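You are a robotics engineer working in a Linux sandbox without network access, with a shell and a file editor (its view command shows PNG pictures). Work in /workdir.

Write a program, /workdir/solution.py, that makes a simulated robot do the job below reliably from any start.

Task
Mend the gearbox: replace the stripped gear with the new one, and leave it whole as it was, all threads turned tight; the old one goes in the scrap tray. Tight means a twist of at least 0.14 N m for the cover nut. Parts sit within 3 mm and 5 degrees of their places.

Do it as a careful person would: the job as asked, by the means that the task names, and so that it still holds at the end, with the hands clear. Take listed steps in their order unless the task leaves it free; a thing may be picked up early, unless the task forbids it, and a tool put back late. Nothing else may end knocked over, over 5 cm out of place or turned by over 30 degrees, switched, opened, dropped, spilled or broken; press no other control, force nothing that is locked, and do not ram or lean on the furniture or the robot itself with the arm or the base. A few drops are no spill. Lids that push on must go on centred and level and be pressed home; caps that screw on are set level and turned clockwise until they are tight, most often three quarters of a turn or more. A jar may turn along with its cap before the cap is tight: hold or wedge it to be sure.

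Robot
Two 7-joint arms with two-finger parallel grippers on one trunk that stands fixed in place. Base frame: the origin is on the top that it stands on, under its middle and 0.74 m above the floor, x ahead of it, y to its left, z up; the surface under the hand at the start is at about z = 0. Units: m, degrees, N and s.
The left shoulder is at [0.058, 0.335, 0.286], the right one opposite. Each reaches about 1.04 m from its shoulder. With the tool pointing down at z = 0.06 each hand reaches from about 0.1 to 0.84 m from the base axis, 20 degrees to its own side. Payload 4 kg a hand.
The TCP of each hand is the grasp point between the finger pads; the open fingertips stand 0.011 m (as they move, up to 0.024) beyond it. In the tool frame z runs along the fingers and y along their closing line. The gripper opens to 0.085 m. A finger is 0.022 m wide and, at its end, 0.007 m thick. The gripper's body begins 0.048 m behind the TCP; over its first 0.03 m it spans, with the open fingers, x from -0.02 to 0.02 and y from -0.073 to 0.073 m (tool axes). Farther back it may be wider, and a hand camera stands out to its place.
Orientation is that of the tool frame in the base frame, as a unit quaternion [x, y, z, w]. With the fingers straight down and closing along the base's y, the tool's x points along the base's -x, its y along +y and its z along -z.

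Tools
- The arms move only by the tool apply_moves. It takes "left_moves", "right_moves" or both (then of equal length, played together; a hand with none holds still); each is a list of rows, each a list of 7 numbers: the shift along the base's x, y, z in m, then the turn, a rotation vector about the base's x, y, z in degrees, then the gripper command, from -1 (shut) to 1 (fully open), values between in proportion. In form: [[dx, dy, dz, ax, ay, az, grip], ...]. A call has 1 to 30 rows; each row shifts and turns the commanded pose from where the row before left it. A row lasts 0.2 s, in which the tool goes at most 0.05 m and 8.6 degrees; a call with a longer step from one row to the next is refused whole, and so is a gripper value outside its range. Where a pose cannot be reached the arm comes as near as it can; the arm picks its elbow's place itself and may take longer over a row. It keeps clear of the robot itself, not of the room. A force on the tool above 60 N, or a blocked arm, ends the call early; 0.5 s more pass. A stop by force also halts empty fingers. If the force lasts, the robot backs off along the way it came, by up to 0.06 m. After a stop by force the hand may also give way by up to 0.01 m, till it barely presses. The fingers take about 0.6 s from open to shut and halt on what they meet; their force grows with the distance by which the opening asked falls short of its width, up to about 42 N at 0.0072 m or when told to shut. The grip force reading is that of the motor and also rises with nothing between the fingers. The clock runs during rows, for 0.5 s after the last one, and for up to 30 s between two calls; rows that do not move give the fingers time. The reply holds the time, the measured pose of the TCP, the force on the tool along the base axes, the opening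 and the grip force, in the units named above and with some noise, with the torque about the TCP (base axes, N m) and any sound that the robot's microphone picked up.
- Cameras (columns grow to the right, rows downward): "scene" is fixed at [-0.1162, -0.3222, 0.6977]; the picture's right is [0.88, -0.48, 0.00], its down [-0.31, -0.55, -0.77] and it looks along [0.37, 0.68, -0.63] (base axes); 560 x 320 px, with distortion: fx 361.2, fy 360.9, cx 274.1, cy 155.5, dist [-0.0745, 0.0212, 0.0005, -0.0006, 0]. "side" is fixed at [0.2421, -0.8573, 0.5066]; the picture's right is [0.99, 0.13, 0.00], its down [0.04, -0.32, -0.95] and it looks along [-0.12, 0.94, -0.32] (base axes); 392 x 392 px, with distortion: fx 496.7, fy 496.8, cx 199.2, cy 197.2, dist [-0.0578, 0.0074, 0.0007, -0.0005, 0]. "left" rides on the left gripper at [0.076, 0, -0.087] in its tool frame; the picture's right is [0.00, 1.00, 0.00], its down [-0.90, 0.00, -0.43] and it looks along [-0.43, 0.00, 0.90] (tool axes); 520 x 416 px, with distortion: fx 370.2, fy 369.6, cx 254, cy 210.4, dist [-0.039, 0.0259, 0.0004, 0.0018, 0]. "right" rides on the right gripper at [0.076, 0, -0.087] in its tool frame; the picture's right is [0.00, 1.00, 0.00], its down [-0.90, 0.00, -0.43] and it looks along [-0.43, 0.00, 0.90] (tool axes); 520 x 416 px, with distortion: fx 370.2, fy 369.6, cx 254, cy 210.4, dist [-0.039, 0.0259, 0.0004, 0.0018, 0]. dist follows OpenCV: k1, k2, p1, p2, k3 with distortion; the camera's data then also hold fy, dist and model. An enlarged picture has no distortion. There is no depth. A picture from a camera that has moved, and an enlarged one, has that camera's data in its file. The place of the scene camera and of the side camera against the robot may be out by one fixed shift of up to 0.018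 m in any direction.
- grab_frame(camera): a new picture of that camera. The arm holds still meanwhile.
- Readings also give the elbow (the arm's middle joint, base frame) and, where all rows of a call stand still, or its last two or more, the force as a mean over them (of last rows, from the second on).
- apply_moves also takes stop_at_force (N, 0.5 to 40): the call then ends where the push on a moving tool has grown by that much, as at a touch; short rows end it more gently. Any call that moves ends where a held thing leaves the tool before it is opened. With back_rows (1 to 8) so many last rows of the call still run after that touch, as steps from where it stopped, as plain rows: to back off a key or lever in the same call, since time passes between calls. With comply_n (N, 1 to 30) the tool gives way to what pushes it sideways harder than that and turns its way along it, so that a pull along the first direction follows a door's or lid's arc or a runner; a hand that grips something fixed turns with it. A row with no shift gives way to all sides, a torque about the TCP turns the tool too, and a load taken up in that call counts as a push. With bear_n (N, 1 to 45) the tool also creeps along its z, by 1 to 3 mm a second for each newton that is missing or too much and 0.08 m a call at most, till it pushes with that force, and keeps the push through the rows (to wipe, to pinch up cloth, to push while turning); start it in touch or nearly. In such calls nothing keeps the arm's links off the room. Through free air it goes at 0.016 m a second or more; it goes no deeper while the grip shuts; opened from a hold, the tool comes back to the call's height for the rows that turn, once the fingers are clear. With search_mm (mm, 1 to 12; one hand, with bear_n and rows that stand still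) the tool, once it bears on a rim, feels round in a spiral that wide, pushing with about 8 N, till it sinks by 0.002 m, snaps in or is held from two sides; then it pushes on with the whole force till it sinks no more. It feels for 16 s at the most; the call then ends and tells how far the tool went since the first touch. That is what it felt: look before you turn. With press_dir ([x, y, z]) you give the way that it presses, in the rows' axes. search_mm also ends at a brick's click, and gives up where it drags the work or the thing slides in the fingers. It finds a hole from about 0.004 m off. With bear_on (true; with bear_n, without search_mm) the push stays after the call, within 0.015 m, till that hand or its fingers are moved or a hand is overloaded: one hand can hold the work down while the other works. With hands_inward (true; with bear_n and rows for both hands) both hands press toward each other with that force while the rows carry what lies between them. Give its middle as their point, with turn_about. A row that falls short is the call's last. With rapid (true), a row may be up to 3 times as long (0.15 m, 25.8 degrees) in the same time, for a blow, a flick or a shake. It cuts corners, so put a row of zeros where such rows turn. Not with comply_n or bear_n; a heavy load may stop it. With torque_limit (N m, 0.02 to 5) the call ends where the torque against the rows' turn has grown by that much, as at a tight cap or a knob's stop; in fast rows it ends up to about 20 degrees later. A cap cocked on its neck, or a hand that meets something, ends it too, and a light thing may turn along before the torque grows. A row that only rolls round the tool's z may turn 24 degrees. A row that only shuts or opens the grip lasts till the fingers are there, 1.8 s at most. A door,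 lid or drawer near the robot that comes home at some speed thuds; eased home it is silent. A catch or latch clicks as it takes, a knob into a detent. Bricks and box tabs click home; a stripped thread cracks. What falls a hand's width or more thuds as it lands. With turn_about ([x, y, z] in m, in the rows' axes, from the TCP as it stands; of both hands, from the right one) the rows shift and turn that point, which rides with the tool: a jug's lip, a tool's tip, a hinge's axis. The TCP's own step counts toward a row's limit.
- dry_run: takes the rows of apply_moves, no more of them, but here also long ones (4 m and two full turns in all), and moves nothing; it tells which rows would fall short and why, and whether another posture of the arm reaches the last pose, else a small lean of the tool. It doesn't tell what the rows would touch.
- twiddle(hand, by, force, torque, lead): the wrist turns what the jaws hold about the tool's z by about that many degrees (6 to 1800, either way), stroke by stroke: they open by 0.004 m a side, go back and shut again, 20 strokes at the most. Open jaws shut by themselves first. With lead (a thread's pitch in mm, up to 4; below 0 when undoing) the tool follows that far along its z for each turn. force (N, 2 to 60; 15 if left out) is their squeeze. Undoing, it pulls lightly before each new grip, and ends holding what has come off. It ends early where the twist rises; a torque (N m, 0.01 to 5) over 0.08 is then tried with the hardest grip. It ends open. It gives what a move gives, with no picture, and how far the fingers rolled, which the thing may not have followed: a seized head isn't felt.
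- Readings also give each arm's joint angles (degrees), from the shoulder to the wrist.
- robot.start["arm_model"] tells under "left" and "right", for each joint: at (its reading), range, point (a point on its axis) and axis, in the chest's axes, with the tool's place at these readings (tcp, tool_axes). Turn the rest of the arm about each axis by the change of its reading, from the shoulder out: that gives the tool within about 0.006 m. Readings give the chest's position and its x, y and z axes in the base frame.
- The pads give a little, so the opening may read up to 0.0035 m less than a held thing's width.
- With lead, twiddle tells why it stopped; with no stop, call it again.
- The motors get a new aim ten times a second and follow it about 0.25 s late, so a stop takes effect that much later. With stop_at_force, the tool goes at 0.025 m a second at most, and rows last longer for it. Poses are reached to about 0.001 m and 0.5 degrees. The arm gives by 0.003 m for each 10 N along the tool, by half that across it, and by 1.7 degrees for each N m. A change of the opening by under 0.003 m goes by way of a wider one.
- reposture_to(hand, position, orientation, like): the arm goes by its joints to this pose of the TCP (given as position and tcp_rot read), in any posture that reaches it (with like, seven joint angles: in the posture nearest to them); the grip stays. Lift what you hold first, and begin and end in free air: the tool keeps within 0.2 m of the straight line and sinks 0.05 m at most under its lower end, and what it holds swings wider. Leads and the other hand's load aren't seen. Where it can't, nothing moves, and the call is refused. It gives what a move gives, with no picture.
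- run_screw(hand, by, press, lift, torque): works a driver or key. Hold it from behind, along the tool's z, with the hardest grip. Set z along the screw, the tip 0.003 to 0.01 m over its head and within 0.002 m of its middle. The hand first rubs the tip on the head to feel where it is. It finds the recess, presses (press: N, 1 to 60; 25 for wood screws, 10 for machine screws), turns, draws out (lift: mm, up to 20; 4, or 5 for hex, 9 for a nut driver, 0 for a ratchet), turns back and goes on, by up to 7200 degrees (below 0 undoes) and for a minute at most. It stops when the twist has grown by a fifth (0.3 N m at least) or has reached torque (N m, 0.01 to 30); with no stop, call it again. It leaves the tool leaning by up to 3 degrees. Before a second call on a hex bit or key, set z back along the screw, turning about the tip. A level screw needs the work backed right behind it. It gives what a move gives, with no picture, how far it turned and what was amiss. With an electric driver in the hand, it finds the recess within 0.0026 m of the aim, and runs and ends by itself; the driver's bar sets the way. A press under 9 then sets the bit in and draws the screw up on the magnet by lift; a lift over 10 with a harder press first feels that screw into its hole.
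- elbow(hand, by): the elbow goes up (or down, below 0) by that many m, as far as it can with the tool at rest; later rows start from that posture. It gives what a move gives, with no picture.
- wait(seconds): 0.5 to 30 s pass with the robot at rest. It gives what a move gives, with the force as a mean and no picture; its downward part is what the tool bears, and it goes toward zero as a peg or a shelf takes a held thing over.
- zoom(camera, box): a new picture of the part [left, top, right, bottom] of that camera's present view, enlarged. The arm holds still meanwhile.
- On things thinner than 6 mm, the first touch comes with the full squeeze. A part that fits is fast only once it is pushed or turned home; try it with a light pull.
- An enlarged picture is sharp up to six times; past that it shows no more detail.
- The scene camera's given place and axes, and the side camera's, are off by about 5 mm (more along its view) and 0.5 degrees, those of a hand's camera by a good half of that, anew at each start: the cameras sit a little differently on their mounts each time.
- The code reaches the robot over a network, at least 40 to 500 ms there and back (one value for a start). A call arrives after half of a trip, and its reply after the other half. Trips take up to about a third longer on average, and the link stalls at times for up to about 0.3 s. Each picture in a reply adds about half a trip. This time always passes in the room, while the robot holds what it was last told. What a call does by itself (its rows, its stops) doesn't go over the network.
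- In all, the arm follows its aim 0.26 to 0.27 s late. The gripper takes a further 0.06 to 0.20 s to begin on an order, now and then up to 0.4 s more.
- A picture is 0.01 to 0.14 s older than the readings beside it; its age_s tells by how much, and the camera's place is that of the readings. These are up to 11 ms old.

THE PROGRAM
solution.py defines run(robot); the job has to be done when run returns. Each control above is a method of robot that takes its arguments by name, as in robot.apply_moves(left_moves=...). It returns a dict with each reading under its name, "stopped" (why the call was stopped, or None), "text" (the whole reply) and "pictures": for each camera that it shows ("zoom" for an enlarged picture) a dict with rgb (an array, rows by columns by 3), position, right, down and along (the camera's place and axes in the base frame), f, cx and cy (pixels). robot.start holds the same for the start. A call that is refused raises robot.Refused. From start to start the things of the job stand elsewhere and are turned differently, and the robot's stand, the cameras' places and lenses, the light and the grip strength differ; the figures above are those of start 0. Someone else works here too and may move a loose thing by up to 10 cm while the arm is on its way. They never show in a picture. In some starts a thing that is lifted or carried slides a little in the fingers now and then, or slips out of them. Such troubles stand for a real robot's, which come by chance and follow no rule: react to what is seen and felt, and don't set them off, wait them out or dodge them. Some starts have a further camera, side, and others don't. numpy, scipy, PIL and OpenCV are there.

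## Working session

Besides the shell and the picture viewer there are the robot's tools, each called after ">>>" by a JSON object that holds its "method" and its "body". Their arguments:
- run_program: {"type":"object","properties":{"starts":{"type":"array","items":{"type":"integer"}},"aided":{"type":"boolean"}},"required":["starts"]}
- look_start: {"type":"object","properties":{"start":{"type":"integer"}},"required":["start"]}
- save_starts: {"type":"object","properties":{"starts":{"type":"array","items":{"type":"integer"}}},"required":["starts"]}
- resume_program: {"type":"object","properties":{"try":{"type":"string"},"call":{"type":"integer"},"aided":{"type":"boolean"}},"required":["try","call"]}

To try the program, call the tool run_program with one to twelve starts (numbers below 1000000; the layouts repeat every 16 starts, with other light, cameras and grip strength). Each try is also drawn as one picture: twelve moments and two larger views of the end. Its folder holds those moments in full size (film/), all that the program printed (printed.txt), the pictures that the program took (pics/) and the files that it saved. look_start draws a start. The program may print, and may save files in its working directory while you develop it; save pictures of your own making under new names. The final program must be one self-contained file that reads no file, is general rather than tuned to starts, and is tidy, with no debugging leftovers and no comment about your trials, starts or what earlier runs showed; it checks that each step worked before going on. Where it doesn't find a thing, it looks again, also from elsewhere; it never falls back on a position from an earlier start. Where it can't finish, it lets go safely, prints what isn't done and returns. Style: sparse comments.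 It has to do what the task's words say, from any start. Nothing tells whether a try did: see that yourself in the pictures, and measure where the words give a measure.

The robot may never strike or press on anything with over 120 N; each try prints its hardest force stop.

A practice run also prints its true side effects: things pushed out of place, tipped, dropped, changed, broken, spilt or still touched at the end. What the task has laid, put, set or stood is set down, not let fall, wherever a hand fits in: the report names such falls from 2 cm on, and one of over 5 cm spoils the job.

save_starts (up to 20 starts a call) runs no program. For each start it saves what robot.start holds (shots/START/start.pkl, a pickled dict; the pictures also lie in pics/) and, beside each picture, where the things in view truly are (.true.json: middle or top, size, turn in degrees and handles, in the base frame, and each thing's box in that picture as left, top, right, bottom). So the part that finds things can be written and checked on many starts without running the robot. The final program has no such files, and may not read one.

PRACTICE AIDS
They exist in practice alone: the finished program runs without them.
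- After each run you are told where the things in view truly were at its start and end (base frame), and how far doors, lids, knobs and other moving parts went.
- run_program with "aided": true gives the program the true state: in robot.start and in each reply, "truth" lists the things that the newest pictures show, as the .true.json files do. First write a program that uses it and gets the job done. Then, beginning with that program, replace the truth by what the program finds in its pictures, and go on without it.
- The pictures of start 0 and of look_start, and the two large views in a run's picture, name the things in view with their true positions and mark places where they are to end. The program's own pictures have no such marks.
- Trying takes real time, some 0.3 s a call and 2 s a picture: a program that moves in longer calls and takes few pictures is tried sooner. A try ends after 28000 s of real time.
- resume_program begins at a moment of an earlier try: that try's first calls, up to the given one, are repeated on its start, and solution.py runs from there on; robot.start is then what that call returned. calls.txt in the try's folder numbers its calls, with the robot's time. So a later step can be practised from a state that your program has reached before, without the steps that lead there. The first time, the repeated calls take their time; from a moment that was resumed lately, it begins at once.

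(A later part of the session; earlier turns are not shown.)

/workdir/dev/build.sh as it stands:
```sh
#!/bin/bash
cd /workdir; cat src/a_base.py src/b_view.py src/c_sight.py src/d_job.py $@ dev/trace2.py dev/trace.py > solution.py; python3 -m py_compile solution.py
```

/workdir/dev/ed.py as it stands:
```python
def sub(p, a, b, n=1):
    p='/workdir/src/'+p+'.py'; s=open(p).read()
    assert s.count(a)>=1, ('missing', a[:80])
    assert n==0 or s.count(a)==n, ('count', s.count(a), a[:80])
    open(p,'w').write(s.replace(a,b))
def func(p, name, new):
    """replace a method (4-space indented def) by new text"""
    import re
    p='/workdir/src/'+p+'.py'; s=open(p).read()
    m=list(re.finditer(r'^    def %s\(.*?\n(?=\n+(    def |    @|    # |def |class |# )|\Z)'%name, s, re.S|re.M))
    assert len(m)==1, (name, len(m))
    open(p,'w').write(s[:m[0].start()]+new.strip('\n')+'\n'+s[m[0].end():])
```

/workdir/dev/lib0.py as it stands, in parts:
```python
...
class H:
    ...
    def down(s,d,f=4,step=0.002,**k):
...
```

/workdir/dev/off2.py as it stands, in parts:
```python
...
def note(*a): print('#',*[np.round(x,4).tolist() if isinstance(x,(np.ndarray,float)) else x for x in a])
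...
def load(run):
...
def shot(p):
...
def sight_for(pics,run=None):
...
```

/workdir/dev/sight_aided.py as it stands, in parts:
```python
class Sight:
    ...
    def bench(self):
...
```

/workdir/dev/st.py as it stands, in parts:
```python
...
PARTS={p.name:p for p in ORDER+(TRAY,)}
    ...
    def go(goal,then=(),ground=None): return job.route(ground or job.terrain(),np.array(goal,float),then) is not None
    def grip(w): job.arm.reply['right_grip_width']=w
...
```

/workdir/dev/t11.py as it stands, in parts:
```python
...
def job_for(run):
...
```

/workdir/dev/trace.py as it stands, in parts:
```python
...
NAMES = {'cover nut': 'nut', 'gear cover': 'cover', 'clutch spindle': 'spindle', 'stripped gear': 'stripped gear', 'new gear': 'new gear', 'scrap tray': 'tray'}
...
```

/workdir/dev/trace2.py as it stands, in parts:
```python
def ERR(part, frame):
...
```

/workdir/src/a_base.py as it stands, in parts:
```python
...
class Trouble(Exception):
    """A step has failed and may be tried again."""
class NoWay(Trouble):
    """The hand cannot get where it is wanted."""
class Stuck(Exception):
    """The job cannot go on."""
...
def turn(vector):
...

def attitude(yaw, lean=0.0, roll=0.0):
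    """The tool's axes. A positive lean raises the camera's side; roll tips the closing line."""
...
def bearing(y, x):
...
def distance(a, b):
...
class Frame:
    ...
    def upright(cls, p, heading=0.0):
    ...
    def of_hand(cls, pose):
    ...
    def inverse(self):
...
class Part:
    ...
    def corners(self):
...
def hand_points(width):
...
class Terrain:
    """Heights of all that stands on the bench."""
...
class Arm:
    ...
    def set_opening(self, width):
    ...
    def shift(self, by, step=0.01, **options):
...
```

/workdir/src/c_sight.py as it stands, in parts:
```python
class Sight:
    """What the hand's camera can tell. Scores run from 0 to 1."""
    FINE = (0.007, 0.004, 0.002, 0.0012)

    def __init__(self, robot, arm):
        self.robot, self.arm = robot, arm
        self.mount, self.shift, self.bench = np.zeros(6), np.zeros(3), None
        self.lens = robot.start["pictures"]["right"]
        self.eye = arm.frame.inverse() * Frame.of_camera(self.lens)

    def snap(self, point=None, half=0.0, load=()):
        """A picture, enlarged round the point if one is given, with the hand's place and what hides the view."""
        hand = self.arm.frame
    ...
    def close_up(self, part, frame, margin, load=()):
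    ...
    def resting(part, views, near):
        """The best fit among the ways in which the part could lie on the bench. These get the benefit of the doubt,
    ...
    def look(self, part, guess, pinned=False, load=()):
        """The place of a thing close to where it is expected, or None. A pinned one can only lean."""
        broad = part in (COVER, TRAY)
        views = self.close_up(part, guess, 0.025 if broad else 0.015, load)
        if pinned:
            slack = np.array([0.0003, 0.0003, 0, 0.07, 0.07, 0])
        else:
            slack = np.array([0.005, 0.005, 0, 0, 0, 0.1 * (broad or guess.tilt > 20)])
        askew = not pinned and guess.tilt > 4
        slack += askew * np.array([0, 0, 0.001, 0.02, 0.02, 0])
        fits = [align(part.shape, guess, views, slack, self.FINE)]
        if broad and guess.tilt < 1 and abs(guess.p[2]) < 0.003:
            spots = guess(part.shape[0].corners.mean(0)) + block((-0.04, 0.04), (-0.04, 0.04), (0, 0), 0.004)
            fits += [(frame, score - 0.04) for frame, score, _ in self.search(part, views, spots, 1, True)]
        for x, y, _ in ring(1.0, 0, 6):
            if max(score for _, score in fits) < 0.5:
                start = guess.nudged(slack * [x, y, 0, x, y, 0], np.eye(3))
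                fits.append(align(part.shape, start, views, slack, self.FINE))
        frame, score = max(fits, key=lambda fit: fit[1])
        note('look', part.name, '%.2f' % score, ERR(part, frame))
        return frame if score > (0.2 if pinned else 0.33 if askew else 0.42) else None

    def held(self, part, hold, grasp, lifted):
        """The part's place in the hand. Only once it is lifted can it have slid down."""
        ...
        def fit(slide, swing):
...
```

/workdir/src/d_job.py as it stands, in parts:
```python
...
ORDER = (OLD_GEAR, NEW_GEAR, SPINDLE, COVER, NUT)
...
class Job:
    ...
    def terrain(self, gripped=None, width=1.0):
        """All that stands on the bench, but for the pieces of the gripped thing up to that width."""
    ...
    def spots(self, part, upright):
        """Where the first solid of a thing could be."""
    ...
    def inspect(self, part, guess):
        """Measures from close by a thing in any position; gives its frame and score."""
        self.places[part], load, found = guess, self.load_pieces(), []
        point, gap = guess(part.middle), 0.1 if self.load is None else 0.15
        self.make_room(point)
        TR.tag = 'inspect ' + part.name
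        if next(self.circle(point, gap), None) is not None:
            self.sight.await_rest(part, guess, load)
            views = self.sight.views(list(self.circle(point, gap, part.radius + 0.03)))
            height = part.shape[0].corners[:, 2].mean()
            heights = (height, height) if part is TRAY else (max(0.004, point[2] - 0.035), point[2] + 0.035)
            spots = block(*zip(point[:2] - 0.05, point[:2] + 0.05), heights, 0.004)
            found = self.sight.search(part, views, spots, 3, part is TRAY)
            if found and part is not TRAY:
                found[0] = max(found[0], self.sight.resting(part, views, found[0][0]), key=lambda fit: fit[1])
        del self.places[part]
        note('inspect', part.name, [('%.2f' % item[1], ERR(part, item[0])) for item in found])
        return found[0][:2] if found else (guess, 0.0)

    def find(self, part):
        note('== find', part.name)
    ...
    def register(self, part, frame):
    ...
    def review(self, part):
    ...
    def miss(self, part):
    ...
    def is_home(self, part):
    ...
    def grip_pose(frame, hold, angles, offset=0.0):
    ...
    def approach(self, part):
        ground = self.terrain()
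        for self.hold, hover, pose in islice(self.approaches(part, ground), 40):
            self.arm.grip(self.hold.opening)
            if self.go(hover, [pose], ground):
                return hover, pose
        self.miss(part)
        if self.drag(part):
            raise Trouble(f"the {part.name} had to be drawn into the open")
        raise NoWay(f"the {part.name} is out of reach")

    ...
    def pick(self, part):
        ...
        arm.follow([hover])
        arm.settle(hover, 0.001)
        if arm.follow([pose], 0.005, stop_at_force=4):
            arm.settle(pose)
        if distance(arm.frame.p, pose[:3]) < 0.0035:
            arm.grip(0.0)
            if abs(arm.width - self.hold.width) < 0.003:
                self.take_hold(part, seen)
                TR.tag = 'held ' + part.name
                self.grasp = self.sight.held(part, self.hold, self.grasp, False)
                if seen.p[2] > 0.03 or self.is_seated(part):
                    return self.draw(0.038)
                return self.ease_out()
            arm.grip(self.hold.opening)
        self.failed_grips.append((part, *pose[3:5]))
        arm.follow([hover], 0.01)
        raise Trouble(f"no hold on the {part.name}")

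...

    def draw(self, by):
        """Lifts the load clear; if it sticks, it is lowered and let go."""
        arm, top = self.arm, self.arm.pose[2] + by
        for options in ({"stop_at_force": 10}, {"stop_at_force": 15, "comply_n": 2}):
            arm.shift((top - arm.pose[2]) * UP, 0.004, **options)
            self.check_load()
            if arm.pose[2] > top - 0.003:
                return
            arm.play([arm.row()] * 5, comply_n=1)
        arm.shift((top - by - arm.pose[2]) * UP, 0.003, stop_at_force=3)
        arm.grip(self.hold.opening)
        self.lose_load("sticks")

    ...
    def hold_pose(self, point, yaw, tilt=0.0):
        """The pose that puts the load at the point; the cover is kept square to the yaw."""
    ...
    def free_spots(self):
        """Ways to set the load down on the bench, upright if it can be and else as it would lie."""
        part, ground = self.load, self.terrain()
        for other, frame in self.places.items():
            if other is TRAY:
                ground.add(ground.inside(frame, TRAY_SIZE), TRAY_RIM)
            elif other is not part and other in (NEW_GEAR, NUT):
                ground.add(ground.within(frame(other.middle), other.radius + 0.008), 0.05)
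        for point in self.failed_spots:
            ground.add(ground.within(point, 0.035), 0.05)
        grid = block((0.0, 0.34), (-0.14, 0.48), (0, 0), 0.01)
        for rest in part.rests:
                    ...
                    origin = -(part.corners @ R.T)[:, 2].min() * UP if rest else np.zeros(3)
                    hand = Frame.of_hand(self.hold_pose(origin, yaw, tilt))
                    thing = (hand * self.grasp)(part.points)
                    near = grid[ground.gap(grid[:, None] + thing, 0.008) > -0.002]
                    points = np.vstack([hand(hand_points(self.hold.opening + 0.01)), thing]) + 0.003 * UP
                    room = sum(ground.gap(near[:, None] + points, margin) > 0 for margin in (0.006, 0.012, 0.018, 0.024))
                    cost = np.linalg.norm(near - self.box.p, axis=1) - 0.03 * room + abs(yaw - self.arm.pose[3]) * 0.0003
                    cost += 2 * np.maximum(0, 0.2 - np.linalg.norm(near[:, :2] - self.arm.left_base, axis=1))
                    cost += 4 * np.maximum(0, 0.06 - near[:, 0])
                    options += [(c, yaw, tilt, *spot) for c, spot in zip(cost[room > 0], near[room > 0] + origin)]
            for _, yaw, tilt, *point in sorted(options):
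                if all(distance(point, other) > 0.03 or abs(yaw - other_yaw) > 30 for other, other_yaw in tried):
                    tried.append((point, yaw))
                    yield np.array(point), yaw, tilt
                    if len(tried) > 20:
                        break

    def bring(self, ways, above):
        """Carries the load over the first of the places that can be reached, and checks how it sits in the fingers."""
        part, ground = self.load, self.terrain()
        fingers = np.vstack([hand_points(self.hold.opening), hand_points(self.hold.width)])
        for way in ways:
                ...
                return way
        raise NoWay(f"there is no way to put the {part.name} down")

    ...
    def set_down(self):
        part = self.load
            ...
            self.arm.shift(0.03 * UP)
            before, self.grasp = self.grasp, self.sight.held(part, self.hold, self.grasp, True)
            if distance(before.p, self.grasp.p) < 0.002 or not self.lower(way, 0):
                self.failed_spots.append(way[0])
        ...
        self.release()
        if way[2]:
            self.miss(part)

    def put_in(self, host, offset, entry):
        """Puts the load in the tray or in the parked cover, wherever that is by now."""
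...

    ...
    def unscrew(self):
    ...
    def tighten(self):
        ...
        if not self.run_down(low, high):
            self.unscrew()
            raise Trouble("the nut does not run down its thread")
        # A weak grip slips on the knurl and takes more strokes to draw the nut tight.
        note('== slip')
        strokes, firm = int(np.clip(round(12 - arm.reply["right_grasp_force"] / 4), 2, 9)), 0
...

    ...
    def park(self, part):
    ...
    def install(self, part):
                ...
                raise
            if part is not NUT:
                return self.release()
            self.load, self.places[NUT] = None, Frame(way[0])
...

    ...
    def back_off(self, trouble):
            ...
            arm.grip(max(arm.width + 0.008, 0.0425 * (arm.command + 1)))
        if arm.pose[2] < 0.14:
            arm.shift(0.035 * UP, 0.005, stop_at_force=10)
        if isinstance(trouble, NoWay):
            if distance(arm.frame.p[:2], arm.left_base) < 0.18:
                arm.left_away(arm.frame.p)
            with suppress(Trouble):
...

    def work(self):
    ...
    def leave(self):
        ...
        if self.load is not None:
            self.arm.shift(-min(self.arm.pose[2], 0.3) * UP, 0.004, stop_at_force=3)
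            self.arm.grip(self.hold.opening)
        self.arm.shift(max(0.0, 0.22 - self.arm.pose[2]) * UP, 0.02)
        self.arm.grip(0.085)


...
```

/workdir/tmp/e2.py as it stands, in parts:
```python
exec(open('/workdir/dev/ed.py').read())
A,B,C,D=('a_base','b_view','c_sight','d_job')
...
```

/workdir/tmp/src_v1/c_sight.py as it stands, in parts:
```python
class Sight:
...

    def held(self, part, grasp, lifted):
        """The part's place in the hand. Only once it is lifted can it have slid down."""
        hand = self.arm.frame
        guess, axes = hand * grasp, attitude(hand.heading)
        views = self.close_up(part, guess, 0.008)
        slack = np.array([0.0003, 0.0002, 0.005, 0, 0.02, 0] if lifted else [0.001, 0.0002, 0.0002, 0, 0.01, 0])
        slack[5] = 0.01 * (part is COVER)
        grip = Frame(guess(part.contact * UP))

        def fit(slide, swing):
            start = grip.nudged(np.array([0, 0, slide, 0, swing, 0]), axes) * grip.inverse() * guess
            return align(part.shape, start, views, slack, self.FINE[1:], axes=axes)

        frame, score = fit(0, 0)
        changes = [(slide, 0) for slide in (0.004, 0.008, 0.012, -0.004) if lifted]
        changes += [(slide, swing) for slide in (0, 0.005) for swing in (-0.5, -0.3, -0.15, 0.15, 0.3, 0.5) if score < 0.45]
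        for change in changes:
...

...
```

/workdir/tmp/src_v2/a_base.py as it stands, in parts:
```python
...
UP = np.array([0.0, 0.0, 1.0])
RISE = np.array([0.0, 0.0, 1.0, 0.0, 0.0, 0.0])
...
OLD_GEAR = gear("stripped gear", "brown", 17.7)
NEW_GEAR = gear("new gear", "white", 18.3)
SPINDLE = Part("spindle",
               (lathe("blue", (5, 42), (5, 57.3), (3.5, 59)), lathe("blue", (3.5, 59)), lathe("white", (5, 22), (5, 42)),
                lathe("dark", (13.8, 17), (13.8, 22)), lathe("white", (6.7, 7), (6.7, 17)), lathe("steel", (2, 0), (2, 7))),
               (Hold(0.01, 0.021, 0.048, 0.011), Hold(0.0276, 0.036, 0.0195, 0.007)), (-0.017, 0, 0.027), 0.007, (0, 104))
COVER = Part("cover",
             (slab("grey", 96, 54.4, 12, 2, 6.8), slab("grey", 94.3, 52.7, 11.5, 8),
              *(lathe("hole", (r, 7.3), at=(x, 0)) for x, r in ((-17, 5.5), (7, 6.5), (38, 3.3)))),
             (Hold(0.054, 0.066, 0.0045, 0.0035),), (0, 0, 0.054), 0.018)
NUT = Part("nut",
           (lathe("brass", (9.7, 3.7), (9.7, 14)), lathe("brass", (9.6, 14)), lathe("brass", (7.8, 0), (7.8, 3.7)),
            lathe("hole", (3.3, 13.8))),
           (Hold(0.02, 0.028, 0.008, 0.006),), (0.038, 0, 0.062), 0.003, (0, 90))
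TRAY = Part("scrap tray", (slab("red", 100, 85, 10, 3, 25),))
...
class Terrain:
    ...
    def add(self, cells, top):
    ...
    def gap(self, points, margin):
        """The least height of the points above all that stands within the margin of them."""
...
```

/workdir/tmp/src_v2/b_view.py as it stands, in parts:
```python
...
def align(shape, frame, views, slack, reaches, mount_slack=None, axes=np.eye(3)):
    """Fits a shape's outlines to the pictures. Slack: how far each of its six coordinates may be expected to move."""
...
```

```bash
cd /workdir; cat > tmp/e3.py <<'E'
exec(open('/workdir/dev/ed.py').read())
A,B,C,D=('a_base','b_view','c_sight','d_job')
sub(D,'''                    cost += 4 * np.maximum(0, 0.06 - near[:, 0])
''','''                    cost += 4 * np.maximum(0, 0.06 - near[:, 0])
                    if rest:
                        cost += 0.15 * self.regrip_blocks(ground, hand * self.grasp, near)
''')
sub(D,'''    def bring(self, ways, above):''','''    def regrip_blocks(self, ground, frame, spots):
        """For a load laid on its side at each of the spots: in how many ways the grip that stands it up is hindered."""
        hold, stem = self.load.holds[0], bearing(frame.R[1, 2], frame.R[0, 2])
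        blocks = np.zeros(len(spots))
        for yaw, lean in ((stem, 55), (stem + 180, -35)):
            pose = self.grip_pose(frame, hold, (yaw, lean, 0)) + 0.01 * RISE
            hand = Frame.of_hand(pose)
            blocks += ((ground.gap(spots[:, None] + hand(hand_points(hold.opening)), 0.008) < 0)
                       | (np.linalg.norm(spots + hand(self.arm.wrist) - self.arm.shoulder, axis=1) > self.arm.span))
        return blocks

    def bring(self, ways, above):''')
func(D,'release','''
    def release(self, seated=False):
        part, arm = self.load, self.arm
        frame = self.box * Frame(part.seat) if seated else arm.frame * self.grasp
        arm.grip(self.hold.opening)
        self.load = None
        self.register(part, frame)
        arm.shift(0.03 * UP)
        if self.look(part):
            self.review(part)
''')
sub(D,'''            if part is not NUT:
                return self.release()''','''            if part is not NUT:
                return self.release(seated=True)''')
sub(D,'''        if way[2]:
            self.miss(part)''','''        if way[2]:
            self.failed_spots.append(way[0])
            self.miss(part)''')
sub(D,'''            self.unscrew()
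            raise Trouble("the nut does not run down its thread")''','''            self.unscrew()
            self.park(NUT)
            self.miss(NUT)
            raise Trouble("the nut does not run down its thread")''')
sub(D,'''                found[0] = max(found[0], self.sight.resting(part, views, found[0][0]), key=lambda fit: fit[1])
''','''                found[0] = max(found[0], self.sight.resting(part, views, found[0][0]), key=lambda fit: fit[1])
            if found and part is NEW_GEAR and distance(point[:2], self.box(part.seat)[:2]) < 0.03:
                # White on pale grey: it scores low in the housing.
                frame, score = align(part.shape, self.box * Frame(part.seat), views, Sight.PINNED, Sight.FINE)
                found[0] = max(found[0], (frame, score + 0.12), key=lambda fit: fit[1])
''')
sub(C,'''    FINE = (0.007, 0.004, 0.002, 0.0012)
''','''    FINE = (0.007, 0.004, 0.002, 0.0012)
    PINNED = (0.0003, 0.0003, 0, 0.07, 0.07, 0)
''')
sub(C,'''        if pinned:
            slack = np.array([0.0003, 0.0003, 0, 0.07, 0.07, 0])
        else:
            slack = np.array([0.005, 0.005, 0, 0, 0, 0.1 * (broad or guess.tilt > 20)])
        askew = not pinned and guess.tilt > 4
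        slack += askew * np.array([0, 0, 0.001, 0.02, 0.02, 0])
''','''        if pinned:
            slack, enough = np.array(self.PINNED), 0.2
        elif guess.tilt > 4:
            slack, enough = np.array([0.005, 0.005, 0.001, 0.02, 0.02, 0.1]), 0.33
        else:
            slack, enough = np.array([0.005, 0.005, 0, 0, 0, 0.1 * broad]), 0.42
''')
sub(C,'(0.2 if pinned else 0.33 if askew else 0.42)','enough')
sub(D,'''        if arm.pose[2] < 0.14:
            arm.shift(0.035 * UP, 0.005, stop_at_force=10)
''','''        if arm.pose[2] < 0.14:
            arm.shift(0.035 * UP, 0.005, stop_at_force=10)
        if self.load is not None:
            self.grasp = self.sight.held(self.load, self.hold, self.grasp, True)
''')
E
python3 tmp/e3.py; cat > dev/t15.py <<'E'
exec(open('/workdir/dev/st.py').read().rsplit("\nif __name__",1)[0])
def fake(s,p): s.close_up=lambda *a: s.views([shot(p)]); TR.truth=p['truth']
sts=pickle.load(open('/workdir/tmp/states.pkl','rb'))
run='runs/035_start21'; pics=load(run); s=sight_for(pics,run); fake(s,[p for p in pics if p['n']==753][0])
s.look(OLD_GEAR,Frame(*sts[1]['places']['stripped gear']))
# nut orientation on the bench
for run,ns in (('035_start28',(128,131,134)),('035_start28',(590,593,596)),('035_start40',(312,315,318)),('035_start40',(644,647,650)),('035_start36',None),('032_start21',None)):
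    pics=load('runs/'+run); s=sight_for(pics,'runs/'+run)
    grp=[p for p in pics if p['n'] in ns] if ns else [p for p in pics if p['tag']=='inspect nut'][-3:]
    views=s.views([shot(p) for p in grp]); TR.truth=grp[-1]['truth']; x=TR.truth['nut']
    f,sc=s.resting(NUT,views,Frame(np.array(x['centre'])-0.007*UP)); print(run,'%.2f'%sc,ERR(NUT,f))
# swing
run='runs/035_start30'; pics=load(run); s=sight_for(pics,run)
p=[p for p in pics if p['tag']=='held spindle' and p['n']>510][0]; fake(s,p)
class Arm_: frame=shot(p)[1]
s.arm=Arm_
q=[p for p in pics if p['n']==502][0]; h=shot(q)[1]; x=q['truth']['spindle']
R=turn([0,0,39.2+180])@turn([0,104,0]); 
for az in (39.2,219.2):
    R=turn([0,0,az])@turn([0,104,0]); f=Frame(x['centre'],R)*Frame([0,0,-0.0295]); print(az,np.round(h.inverse()(f(0.048*UP)),4))
    g=h.inverse()*f; t0=time.time(); s.held(SPINDLE,SPINDLE.holds[0],g,True); print(time.time()-t0)
# seated new gear
run='runs/035_start37'; pics=load(run); s=sight_for(pics,run); box=Frame.upright([0.16,0.24,0],90)
ins=[p for p in pics if p['tag']=='inspect new gear']; print([p['n'] for p in ins][-12:])
for grp in (ins[-3:],[p for p in ins if p['n']<520][-3:]):
    if grp: print(align(NEW_GEAR.shape,box*Frame(NEW_GEAR.seat),s.views([shot(p) for p in grp]),Sight.PINNED,Sight.FINE)[1])
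E
python3 dev/t15.py
```

```text
# look stripped gear 0.34 err [2.3, 5.6, 4.0] t99/98
035_start28 0.92 err [-0.3, -0.3, 0.7] t180/180
035_start28 0.91 err [-0.6, 0.3, 0.5] t180/180
035_start40 0.88 err [-0.1, -0.2, 1.6] t180/180
035_start40 0.88 err [-0.3, -0.1, 1.2] t180/180
035_start36 0.87 err [0.1, -0.3, 1.0] t0/0
032_start21 0.84 err [-0.2, 0.5, 1.4] t0/0
39.2 [ 0.0059 -0.0001  0.021 ]
# held spindle 0.42 err [-14.5, 26.8, 29.1] t164/40 change [-33.3, -0.1, -34.2]
2.030186653137207
219.2 [ 0.0417 -0.0001  0.0176]
# held spindle 0.15 err [-22.7, 41.2, 26.2] t130/40 change [9.7, -0.0, -21.7]
2.3709356784820557
[591, 593, 595, 598, 613, 616, 625, 626, 628, 631, 640, 643]
0.40934044122695923
0.0
```

```bash
cd /workdir; cat > tmp/e4.py <<'E'
exec(open('/workdir/dev/ed.py').read())
A,B,C,D=('a_base','b_view','c_sight','d_job')
func(C,'held','''
    def held(self, part, grasp, lifted):
        """The part's place in the hand, or None. Only once it is lifted can it have slid down."""
        hand = self.arm.frame
        guess, axes = hand * grasp, attitude(hand.heading)
        views = self.close_up(part, guess, 0.008)
        slack = np.array([0.0003, 0.0002, 0.005, 0, 0.02, 0] if lifted else [0.001, 0.0002, 0.0002, 0, 0.01, 0])
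        slack[5] = 0.01 * (part is COVER)
        frame, score = guess, -1.0
        for slide in (0, 0.004, 0.008, 0.012, -0.004) if lifted else (0,):
            other, other_score = align(part.shape, Frame(-slide * UP) * guess, views, slack, self.FINE[1:], axes=axes)
            if other_score > score + 0.04:
                frame, score = other, other_score
        note('held', part.name, '%.2f' % score, ERR(part, frame), 'change', np.round(1000 * axes.T @ (frame.p - guess.p), 1))
        return hand.inverse() * frame if score > 0.33 else None
''')
sub(D,'''                TR.tag = 'held ' + part.name
                self.grasp = self.sight.held(part, self.hold, self.grasp, False)
''','''                self.check_grasp(lifted=False)
''')
sub(D,'''                TR.tag = 'held ' + part.name
                self.grasp = self.sight.held(part, self.hold, self.grasp, True)
                return way''','''                self.check_grasp()
                return way''')
sub(D,'''            before, self.grasp = self.grasp, self.sight.held(part, self.hold, self.grasp, True)
''','''            before = self.grasp
            self.check_grasp()
''')
sub(D,'''    def draw(self, by):''','''    def check_grasp(self, lifted=True):
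        """Updates how the load sits in the fingers; false if that cannot be made out."""
        TR.tag = 'held ' + self.load.name
        seen = self.sight.held(self.load, self.grasp, lifted)
        self.grasp = seen or self.grasp
        return seen is not None

    def draw(self, by):''')
sub(D,'''    def put_in(self, host, offset, entry):''','''    def let_go(self):
        """Puts the load down by feel alone."""
        arm, part = self.arm, self.load
        arm.shift(max(0.0, 0.17 - arm.pose[2]) * UP, 0.005, stop_at_force=10)
        with suppress(Trouble):
            poses = (self.hold_pose(*way) for way in self.free_spots())
            any(self.go(np.r_[pose[:2], 0.17, pose[3:]], [pose]) for pose in poses)
        if self.load is not None:
            arm.shift(-arm.pose[2] * UP, 0.005, stop_at_force=3)
            self.load, self.places[part] = None, arm.frame * self.grasp
            self.miss(part)
        arm.grip(self.hold.opening)
        arm.shift(0.05 * UP, 0.005, stop_at_force=10)

    def put_in(self, host, offset, entry):''')
sub(D,'''        if self.load is not None:
            self.grasp = self.sight.held(self.load, self.hold, self.grasp, True)
''','''        if self.load is not None and arm.width > self.hold.width - 0.004 and not self.check_grasp():
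            self.let_go()
''')
sub(D,'''            self.arm.shift(-min(self.arm.pose[2], 0.3) * UP, 0.004, stop_at_force=3)
            self.arm.grip(self.hold.opening)
''','''            self.let_go()
''')
sub(D,'''        part, ground = self.load, self.terrain()
        fingers = np.vstack''','''        ground = self.terrain()
        fingers = np.vstack''')
sub(D,'''raise NoWay(f"there is no way to put the {part.name} down")''','''raise NoWay(f"there is no way to put the {self.load.name} down")''')
E
python3 tmp/e4.py
cat > dev/mkres.py <<'E'
# builds dev/x3.py: resume states for earlier tries. cases: (run, part, call)
exec(open('/workdir/dev/st.py').read().rsplit("\nif __name__",1)[0])
import base64,zlib,re
def build(run,name,call):
    job,tr=job_for(run); pics=[p for p in load(run)]; s=job.sight
    tr=[p for p in pics if p['n']>call][0]['truth']; part=PARTS[name]
    job.places={TRAY:job.places[TRAY]}; job.done=set(); job.parked=set()
    for q in ORDER:
        x=tr[NAMES.get(q.name,q.name)]; h=q.corners[:,2].max()
        job.register(q,Frame.upright(np.array(x['centre'])-h/2*UP,x['yaw']+180))
        if not job.is_home(q) and q is not OLD_GEAR and q is not part: job.parked.add(q)
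    if OLD_GEAR not in job.done: job.done=set()
    job.done.discard(part)
    l=[l for l in open(run+'/log.txt') if l.startswith('# calibrated')][-1]
    m=re.match(r'# calibrated \d+ \S+ (\[.*?\]) (\S+)',l); box=Frame.upright(eval(m[1]),float(m[2]))
    t=float([l for l in open(run+'/calls.txt') if l.startswith('%d '%call)][0].split()[1])
    st0=pickle.load(open('/workdir/shots/%d/start.pkl'%(int(run.split('start')[1])%16),'rb'))
    print(run,call,t,[p.name for p in job.done],[p.name for p in job.parked])
    return t,dict(part=name,bare=np.packbits(job.bare).tobytes(),box=(box.p.tolist(),box.R.tolist()),places={k.name:(v.p.tolist(),v.R.tolist()) for k,v in job.places.items()},
      done=[p.name for p in job.done],parked=[p.name for p in job.parked],mount=s.mount.tolist(),shift=s.shift.tolist(),bench=s.bench.tolist(),model=st0['arm_model'])
cases=eval(sys.argv[1])
out=dict(build('runs/'+r,n,c) for r,n,c in cases)
open('/workdir/dev/x3.py','w').write('''
import base64, zlib, pickle
STATES = pickle.loads(zlib.decompress(base64.b64decode(%r)))
def run(robot):
    st = STATES[min(STATES, key=lambda t: abs(t - robot.start['time_s']))]; P = {p.name: p for p in ORDER + (TRAY,)}
    robot.start = dict(robot.start, arm_model=st['model'], pictures=robot._r.grab_frame(camera='right')['pictures'])
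    job = Job(robot); job.arm.set_opening(job.arm.width)
    job.bare = np.unpackbits(np.frombuffer(st['bare'], np.uint8)).reshape(Terrain.SHAPE) > 0
    job.box = Frame(*st['box']); job.places = {P[k]: Frame(*v) for k, v in st['places'].items()}
    job.done = {P[k] for k in st['done']}; job.parked = {P[k] for k in st['parked']}; part = P[st['part']]; job.missing = [part]
    job.sight.mount[:] = st['mount']; job.sight.shift = np.array(st['shift']); job.sight.bench = np.array(st['bench'])
    job.hold = part.holds[0]
    step = job.step
    def short():
        if (part in job.done or part in job.parked and job.places[part].tilt < 3) and not job.missing: raise Stuck('RECOVERED')
        step()
    job.step = short
    try: job.work(); print('mended')
    except Stuck as e: print(e)
'''%base64.b64encode(zlib.compress(pickle.dumps(out,2))).decode())
E
for s in 16 21 27 29 31 36 41 28; do echo "s$s $(grep -A2 'has slipped out' runs/035_start$s/log.txt | grep -v '^#' | grep -v '^--' | cut -c1-60 | tr '\n' ';')"; done
```

```text
s16 174 app8 t341.5 [159.4 198.2 150.4] y-255.0 l0.3 F[0.6, 0.2,;
s21 232 app8 t381.3 [159.6 21.6 109.5] y-269.4 l-0.6 F[-1.0, -0.;328 app8 t522.5 [156.2 134.2 167.8] y-270.0 l0.2 F[0.3, 0.0,;
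s27 207 app8 t342.6 [113.8 116.5 154.2] y-171.9 l0.2 F[-0.7, -0.;327 app8 t498.0 [147.0 212.8 144.5] y-255.0 l-0.3 F[0.1, 0.6;
s29 151 app8 t283.4 [183.0 122.7 161.2] y-270.3 l0.7 F[0.0, 0.0,;
s31 103 app8 t213.9 [159.8 229.9 155.0] y-93.2 l0.2 F[-0.3, 0.8,;268 app8 t427.2 [170.8 -46.0 140.8] y-255.0 l-0.2 F[-0.6, 0.;330 app8 t504.1 [183.5 -23.4 149.1] y-246.4 l0.2 F[-0.5, 0.5;
s36 98 app8 t238.9 [205.0 126.0 152.9] y-90.4 l-0.2 F[-0.2, -0.1;
s41 123 app8 t254.5 [218.8 -34.4 148.6] y-269.8 l-0.6 F[-0.2, 0.;
s28 103 app8 t231.7 [122.6 193.2 143.9] y-91.9 l-0.1 F[1.0, -0.2;624 app8 t1147.7 [157.6 227.4 167.7] y0.1 l0.0 F[0.2, 0.7, 0;879 app8 t1651.9 [60.4 119.9 122.4] y-90.3 l1.1 F[0.4, -0.1,;880 app5 t1653.6 [61.4 120.1 219.8] y-90.3 l1.1 F[-0.5, 0.1,;
```

```bash
cd /workdir; python3 dev/mkres.py "[('035_start41','cover',123),('035_start31','cover',330),('035_start29','spindle',151),('035_start28','nut',103),('035_start16','stripped gear',174),('035_start21','stripped gear',328),('035_start27','nut',327),('035_start36','nut',98)]" && dev/build.sh dev/x3.py; wc -c solution.py
```

```text
runs/035_start41 123 254.5 [] ['new gear', 'nut']
runs/035_start31 330 504.1 ['stripped gear', 'spindle', 'new gear'] ['nut']
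runs/035_start29 151 283.4 [] ['cover', 'new gear', 'nut']
runs/035_start28 103 231.7 [] ['new gear']
runs/035_start16 174 341.5 [] ['cover', 'new gear', 'nut', 'spindle']
runs/035_start21 328 522.5 [] ['cover', 'new gear', 'nut', 'spindle']
runs/035_start27 327 498.0 ['cover', 'stripped gear', 'spindle', 'new gear'] []
runs/035_start36 98 238.9 [] ['new gear']
115455 solution.py
```

>>> {"method": "resume_program", "body": {"try": "035_start41", "call": 123, "aided": true}}

```text
start 41: the program ran to its end; ended at 331 s after 53 calls; force stops 0; side effects: none; picture: runs/036_start41/film.png
truly, at the start (base frame, m): new gear middle [0.041, 0.111, 0.024], turned -163.0 degrees; clutch spindle middle [0.16, 0.173, 0.057], turned -90.0 degrees; gear cover middle [0.16, 0.19, 0.058], turned -90.0 degrees; cover nut middle [0.16, 0.228, 0.069], turned -90.0 degrees; stripped gear middle [0.16, 0.197, 0.046], turned -90.0 degrees; scrap tray top [0.14, 0.022, 0.004], turned -74.0 degrees; gearbox leaflet middle [0.36, 0.202, 0.133], turned -92.0 degrees; scrap tray middle [0.14, 0.022, 0.013], turned -74.0 degrees; former cheek middle [0.213, -0.192, 0.02], turned -88.0 degrees; gear block middle [0.17, 0.335, 0.009], turned -90.0 degrees
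truly, at the end (base frame, m): new gear middle [0.041, 0.111, 0.024], turned -163.0 degrees; clutch spindle middle [0.16, 0.173, 0.057], turned -90.0 degrees; gear cover middle [0.23, -0.069, 0.004], turned 0.0 degrees; cover nut middle [0.101, 0.12, 0.007], turned 1.0 degrees; stripped gear middle [0.16, 0.197, 0.046], turned -90.0 degrees; scrap tray top [0.14, 0.022, 0.004], turned -74.0 degrees; former cheek middle [0.213, -0.192, 0.02], turned -88.0 degrees; scrap tray middle [0.14, 0.022, 0.013], turned -74.0 degrees; former cheek middle [0.125, -0.192, 0.02], turned -90.0 degrees; cheek rest middle [0.125, -0.192, 0.009], turned -90.0 degrees; former cheek middle [0.037, -0.192, 0.02], turned -92.0 degrees; gearbox leaflet middle [0.36, 0.202, 0.133], turned -92.0 degrees; coil former leaflet middle [0.384, -0.36, 0.133], turned -90.0 degrees; gear block middle [0.17, 0.335, 0.009], turned -90.0 degrees
RECOVERED
sim 331 s, real 117 s, 52 calls
```

>>> {"method": "resume_program", "body": {"try": "035_start29", "call": 151, "aided": true}}

```text
start 29: the program ran to its end; ended at 560 s after 190 calls; force stops 0; side effects: none; picture: runs/037_start29/film.png
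truly, at the start (base frame, m): new gear middle [0.245, 0.164, 0.024], turned -144.0 degrees; clutch spindle middle [0.16, 0.173, 0.057], turned -90.0 degrees; gear cover middle [0.16, 0.19, 0.058], turned -90.0 degrees; cover nut middle [0.16, 0.228, 0.069], turned -90.0 degrees; stripped gear middle [0.16, 0.197, 0.046], turned -90.0 degrees; scrap tray top [0.169, 0.017, 0.004], turned -91.0 degrees; gearbox leaflet middle [0.384, 0.19, 0.133], turned -90.0 degrees; scrap tray middle [0.169, 0.017, 0.013], turned -91.0 degrees
truly, at the end (base frame, m): new gear middle [0.16, 0.197, 0.046], turned -154.0 degrees; clutch spindle middle [0.2, -0.112, 0.03], turned -161.0 degrees; gear cover middle [0.25, -0.07, 0.004], turned -90.0 degrees; cover nut middle [0.06, 0.13, 0.007], turned 58.0 degrees; stripped gear middle [0.17, 0.017, 0.028], turned -90.0 degrees; scrap tray top [0.169, 0.017, 0.004], turned -91.0 degrees; former cheek middle [0.213, -0.192, 0.02], turned -88.0 degrees; former cheek middle [0.125, -0.192, 0.02], turned -90.0 degrees; scrap tray middle [0.169, 0.017, 0.013], turned -91.0 degrees; cheek rest middle [0.125, -0.192, 0.009], turned -90.0 degrees; former cheek middle [0.037, -0.192, 0.02], turned -92.0 degrees; coil former leaflet middle [0.384, -0.36, 0.133], turned -90.0 degrees; gearbox leaflet middle [0.384, 0.19, 0.133], turned -90.0 degrees; narrow wedge block middle [0.065, 0.985, 0.009], turned -90.0 degrees; large former block middle [0.21, -0.52, 0.008], turned -85.0 degrees; small former block middle [0.135, -0.52, 0.008], turned -93.0 degrees
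The new gear is not where it was.
RECOVERED
sim 559 s, real 383 s, 189 calls
```

```bash
cd /workdir; grep "^#" runs/037_start29/log.txt | cut -c1-130 | head -40
```

```text
# == find spindle
# guesses [('0.51 0.49', 'err [1.3, 1.1, 0.7] t102/103'), ('0.34 0.40', 'err [3.2, -2.9, 2.4] t54/103'), ('0.17 0.34', 'err [215.5
# rest area 0.0
# inspect spindle [('0.74', 'err [0.4, 0.9, 1.2] t104/103'), ('0.70', 'err [0.4, 0.9, 1.5] t104/103')]
# == pick spindle
# look spindle 0.74 err [0.5, 0.7, 0.7] t103/103
# held spindle 0.69 err [0.3, 0.4, 0.8] t102/103 change [0.2, -0.0, 0.1]
# == put in cover
# == set down spindle
# held spindle 0.65 err [0.2, -0.0, 0.2] t103/105 change [-0.1, -0.0, 0.4]
# short 0.217
# look spindle 0.71 err [0.8, 0.0, 1.4] t103/103
# == find spindle
# guesses [('0.54 0.51', 'err [0.1, 0.7, 2.3] t103/103'), ('0.54 0.48', 'err [0.1, 0.7, 2.3] t103/103'), ('0.15 0.26', 'err [251.8
# rest area 0.0
# inspect spindle [('0.73', 'err [0.4, 0.5, 1.4] t104/103'), ('0.69', 'err [0.4, 0.5, 1.9] t104/103')]
# == pick stripped gear
# look stripped gear 0.66 err [-0.3, 0.0, -0.0] t0/0
# held stripped gear 0.68 err [-0.1, 0.1, 0.0] t0/0 change [-0.1, 0.1, -0.0]
# == put in scrap tray
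# held stripped gear 0.71 err [-0.6, -0.4, 0.7] t1/1 change [0.1, 0.1, -0.5]
# look scrap tray 0.84 err [0.1, 0.6, -0.5] t0/0
# short 0.3826
# look stripped gear 0.66 err [-0.2, 0.0, 0.0] t0/0
# == pick new gear
# look new gear 0.10 err [16.7, -95.2, 0.0] t0/37
# TROUBLE the new gear is not where it was
# == find new gear
# guesses [('0.42 0.63', 'err [2.9, -1.0, 2.6] t44/37'), ('0.42 0.62', 'err [3.0, -1.2, 3.0] t44/37'), ('0.41 0.63', 'err [-2.1, 2
# rest area 3.0515
# inspect new gear [('0.65', 'err [0.2, 0.4, 2.0] t37/37'), ('0.34', 'err [-0.4, 7.7, 0.7] t16/37'), ('0.33', 'err [-0.4, 3.5, 9.0
# == pick new gear
# look new gear 0.65 err [0.2, -0.1, 3.4] t36/37
# held new gear 0.68 err [0.1, 0.5, 3.5] t36/37 change [0.5, 0.1, -0.0]
# == seat new gear
# held new gear 0.44 err [0.2, 2.1, 2.2] t0/1 change [0.0, -0.0, 0.2]
# SEARCH 13.641
# short 1.941
# look new gear 0.36 err [-0.2, 0.1, -0.0] t1/0
# == pick spindle
```

>>> {"method": "resume_program", "body": {"try": "035_start31", "call": 330, "aided": true}}

```text
start 31: the program ran to its end; ended at 758 s after 188 calls; force stops 0; side effects: none; picture: runs/038_start31/film.png
truly, at the start (base frame, m): new gear middle [0.06, 0.141, 0.024], turned 34.0 degrees; clutch spindle middle [0.16, 0.173, 0.057], turned -90.0 degrees; gear cover middle [0.16, 0.19, 0.058], turned -90.0 degrees; cover nut middle [0.16, 0.228, 0.069], turned -90.0 degrees; stripped gear middle [0.16, 0.197, 0.046], turned -90.0 degrees; scrap tray top [0.13, 0.023, 0.004], turned -67.0 degrees; gearbox leaflet middle [0.362, 0.169, 0.133], turned -96.0 degrees; scrap tray middle [0.13, 0.023, 0.013], turned -67.0 degrees; gear block middle [0.17, 0.335, 0.009], turned -90.0 degrees
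truly, at the end (base frame, m): new gear middle [0.16, 0.197, 0.046], turned 34.0 degrees; clutch spindle middle [0.203, -0.066, 0.012], turned 106.0 degrees; gear cover middle [0.302, 0.461, 0.004], turned 84.0 degrees; cover nut middle [0.129, 0.019, 0.014], turned 53.0 degrees; stripped gear middle [0.128, 0.065, 0.024], turned -79.0 degrees; scrap tray top [0.129, 0.026, 0.004], turned -67.0 degrees; scrap tray middle [0.129, 0.026, 0.013], turned -67.0 degrees; former cheek middle [0.125, -0.192, 0.02], turned -90.0 degrees; cheek rest middle [0.125, -0.192, 0.009], turned -90.0 degrees; former cheek middle [0.213, -0.192, 0.02], turned -88.0 degrees; former cheek middle [0.037, -0.192, 0.02], turned -92.0 degrees; gearbox leaflet middle [0.362, 0.169, 0.133], turned -96.0 degrees; gear block middle [0.17, 0.335, 0.009], turned -90.0 degrees; coil former leaflet middle [0.384, -0.36, 0.133], turned -90.0 degrees
The hand was stopped on its way.
The hand was stopped on its way.
The hand was stopped on its way.
The hand was stopped on its way.
The hand was stopped on its way.
The hand was stopped on its way.
No hold on the nut.
No hold on the nut.
The hand was stopped on its way.
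The hand was stopped on its way.
The hand was stopped on its way.
No hold on the nut.
The hand was stopped on its way.
The hand was stopped on its way.
The hand was stopped on its way.
too much has gone wrong
sim 758 s, real 378 s, 187 calls
```

>>> {"method": "resume_program", "body": {"try": "035_start28", "call": 103, "aided": true}}

```text
start 28: the program ran to its end; ended at 276 s after 35 calls; force stops 0; side effects: none; picture: runs/039_start28/film.png
truly, at the start (base frame, m): new gear middle [0.264, 0.421, 0.024], turned 65.0 degrees; clutch spindle middle [0.16, 0.173, 0.057], turned -90.0 degrees; gear cover middle [0.16, 0.19, 0.058], turned -90.0 degrees; cover nut middle [0.16, 0.228, 0.069], turned -90.0 degrees; stripped gear middle [0.16, 0.197, 0.046], turned -90.0 degrees; scrap tray top [0.189, 0.03, 0.004], turned -87.0 degrees; gearbox leaflet middle [0.354, 0.138, 0.133], turned -92.0 degrees; scrap tray middle [0.189, 0.03, 0.013], turned -87.0 degrees; gear block middle [0.17, 0.335, 0.009], turned -90.0 degrees; former cheek middle [0.213, -0.192, 0.02], turned -88.0 degrees
truly, at the end (base frame, m): new gear middle [0.264, 0.421, 0.024], turned 65.0 degrees; clutch spindle middle [0.16, 0.173, 0.057], turned -90.0 degrees; gear cover middle [0.16, 0.19, 0.058], turned -90.0 degrees; cover nut middle [-0.061, 0.16, 0.01], turned 24.0 degrees; stripped gear middle [0.16, 0.197, 0.046], turned -90.0 degrees; scrap tray top [0.189, 0.03, 0.004], turned -87.0 degrees; scrap tray middle [0.189, 0.03, 0.013], turned -87.0 degrees; gear block middle [0.17, 0.335, 0.009], turned -90.0 degrees; narrow wedge block middle [0.065, 0.985, 0.009], turned -90.0 degrees; former cheek middle [0.125, -0.192, 0.02], turned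 -90.0 degrees; cheek rest middle [0.125, -0.192, 0.009], turned -90.0 degrees; gearbox leaflet middle [0.354, 0.138, 0.133], turned -92.0 degrees
 short
    step()
    ~~~~^^
  File "solution.py", line 1563, in step
    return self.find(self.missing[0])
           ~~~~~~~~~^^^^^^^^^^^^^^^^^
  File "solution.py", line 937, in find
    return self.register(part, best)
           ~~~~~~~~~~~~~^^^^^^^^^^^^
  File "solution.py", line 946, in register
    footprint.add_solid(frame(solid.corners))
    ~~~~~~~~~~~~~~~~~~~^^^^^^^^^^^^^^^^^^^^^^
  File "solution.py", line 259, in add_solid
    self.add(cells, (-beyond[:, roof] / planes[roof, 2]).min(1) * (beyond[:, walls] <= 0).all(1))
                    ~~~~~~~~~~~~~~~~~~~~~~~~~~~~~~~~~~~~~~~~^^^
    return umr_minimum(a, axis, None, out, keepdims, initial, where)
ValueError: zero-size array to reduction operation minimum which has no identity

sim 276 s, real 49 s, 34 calls
```

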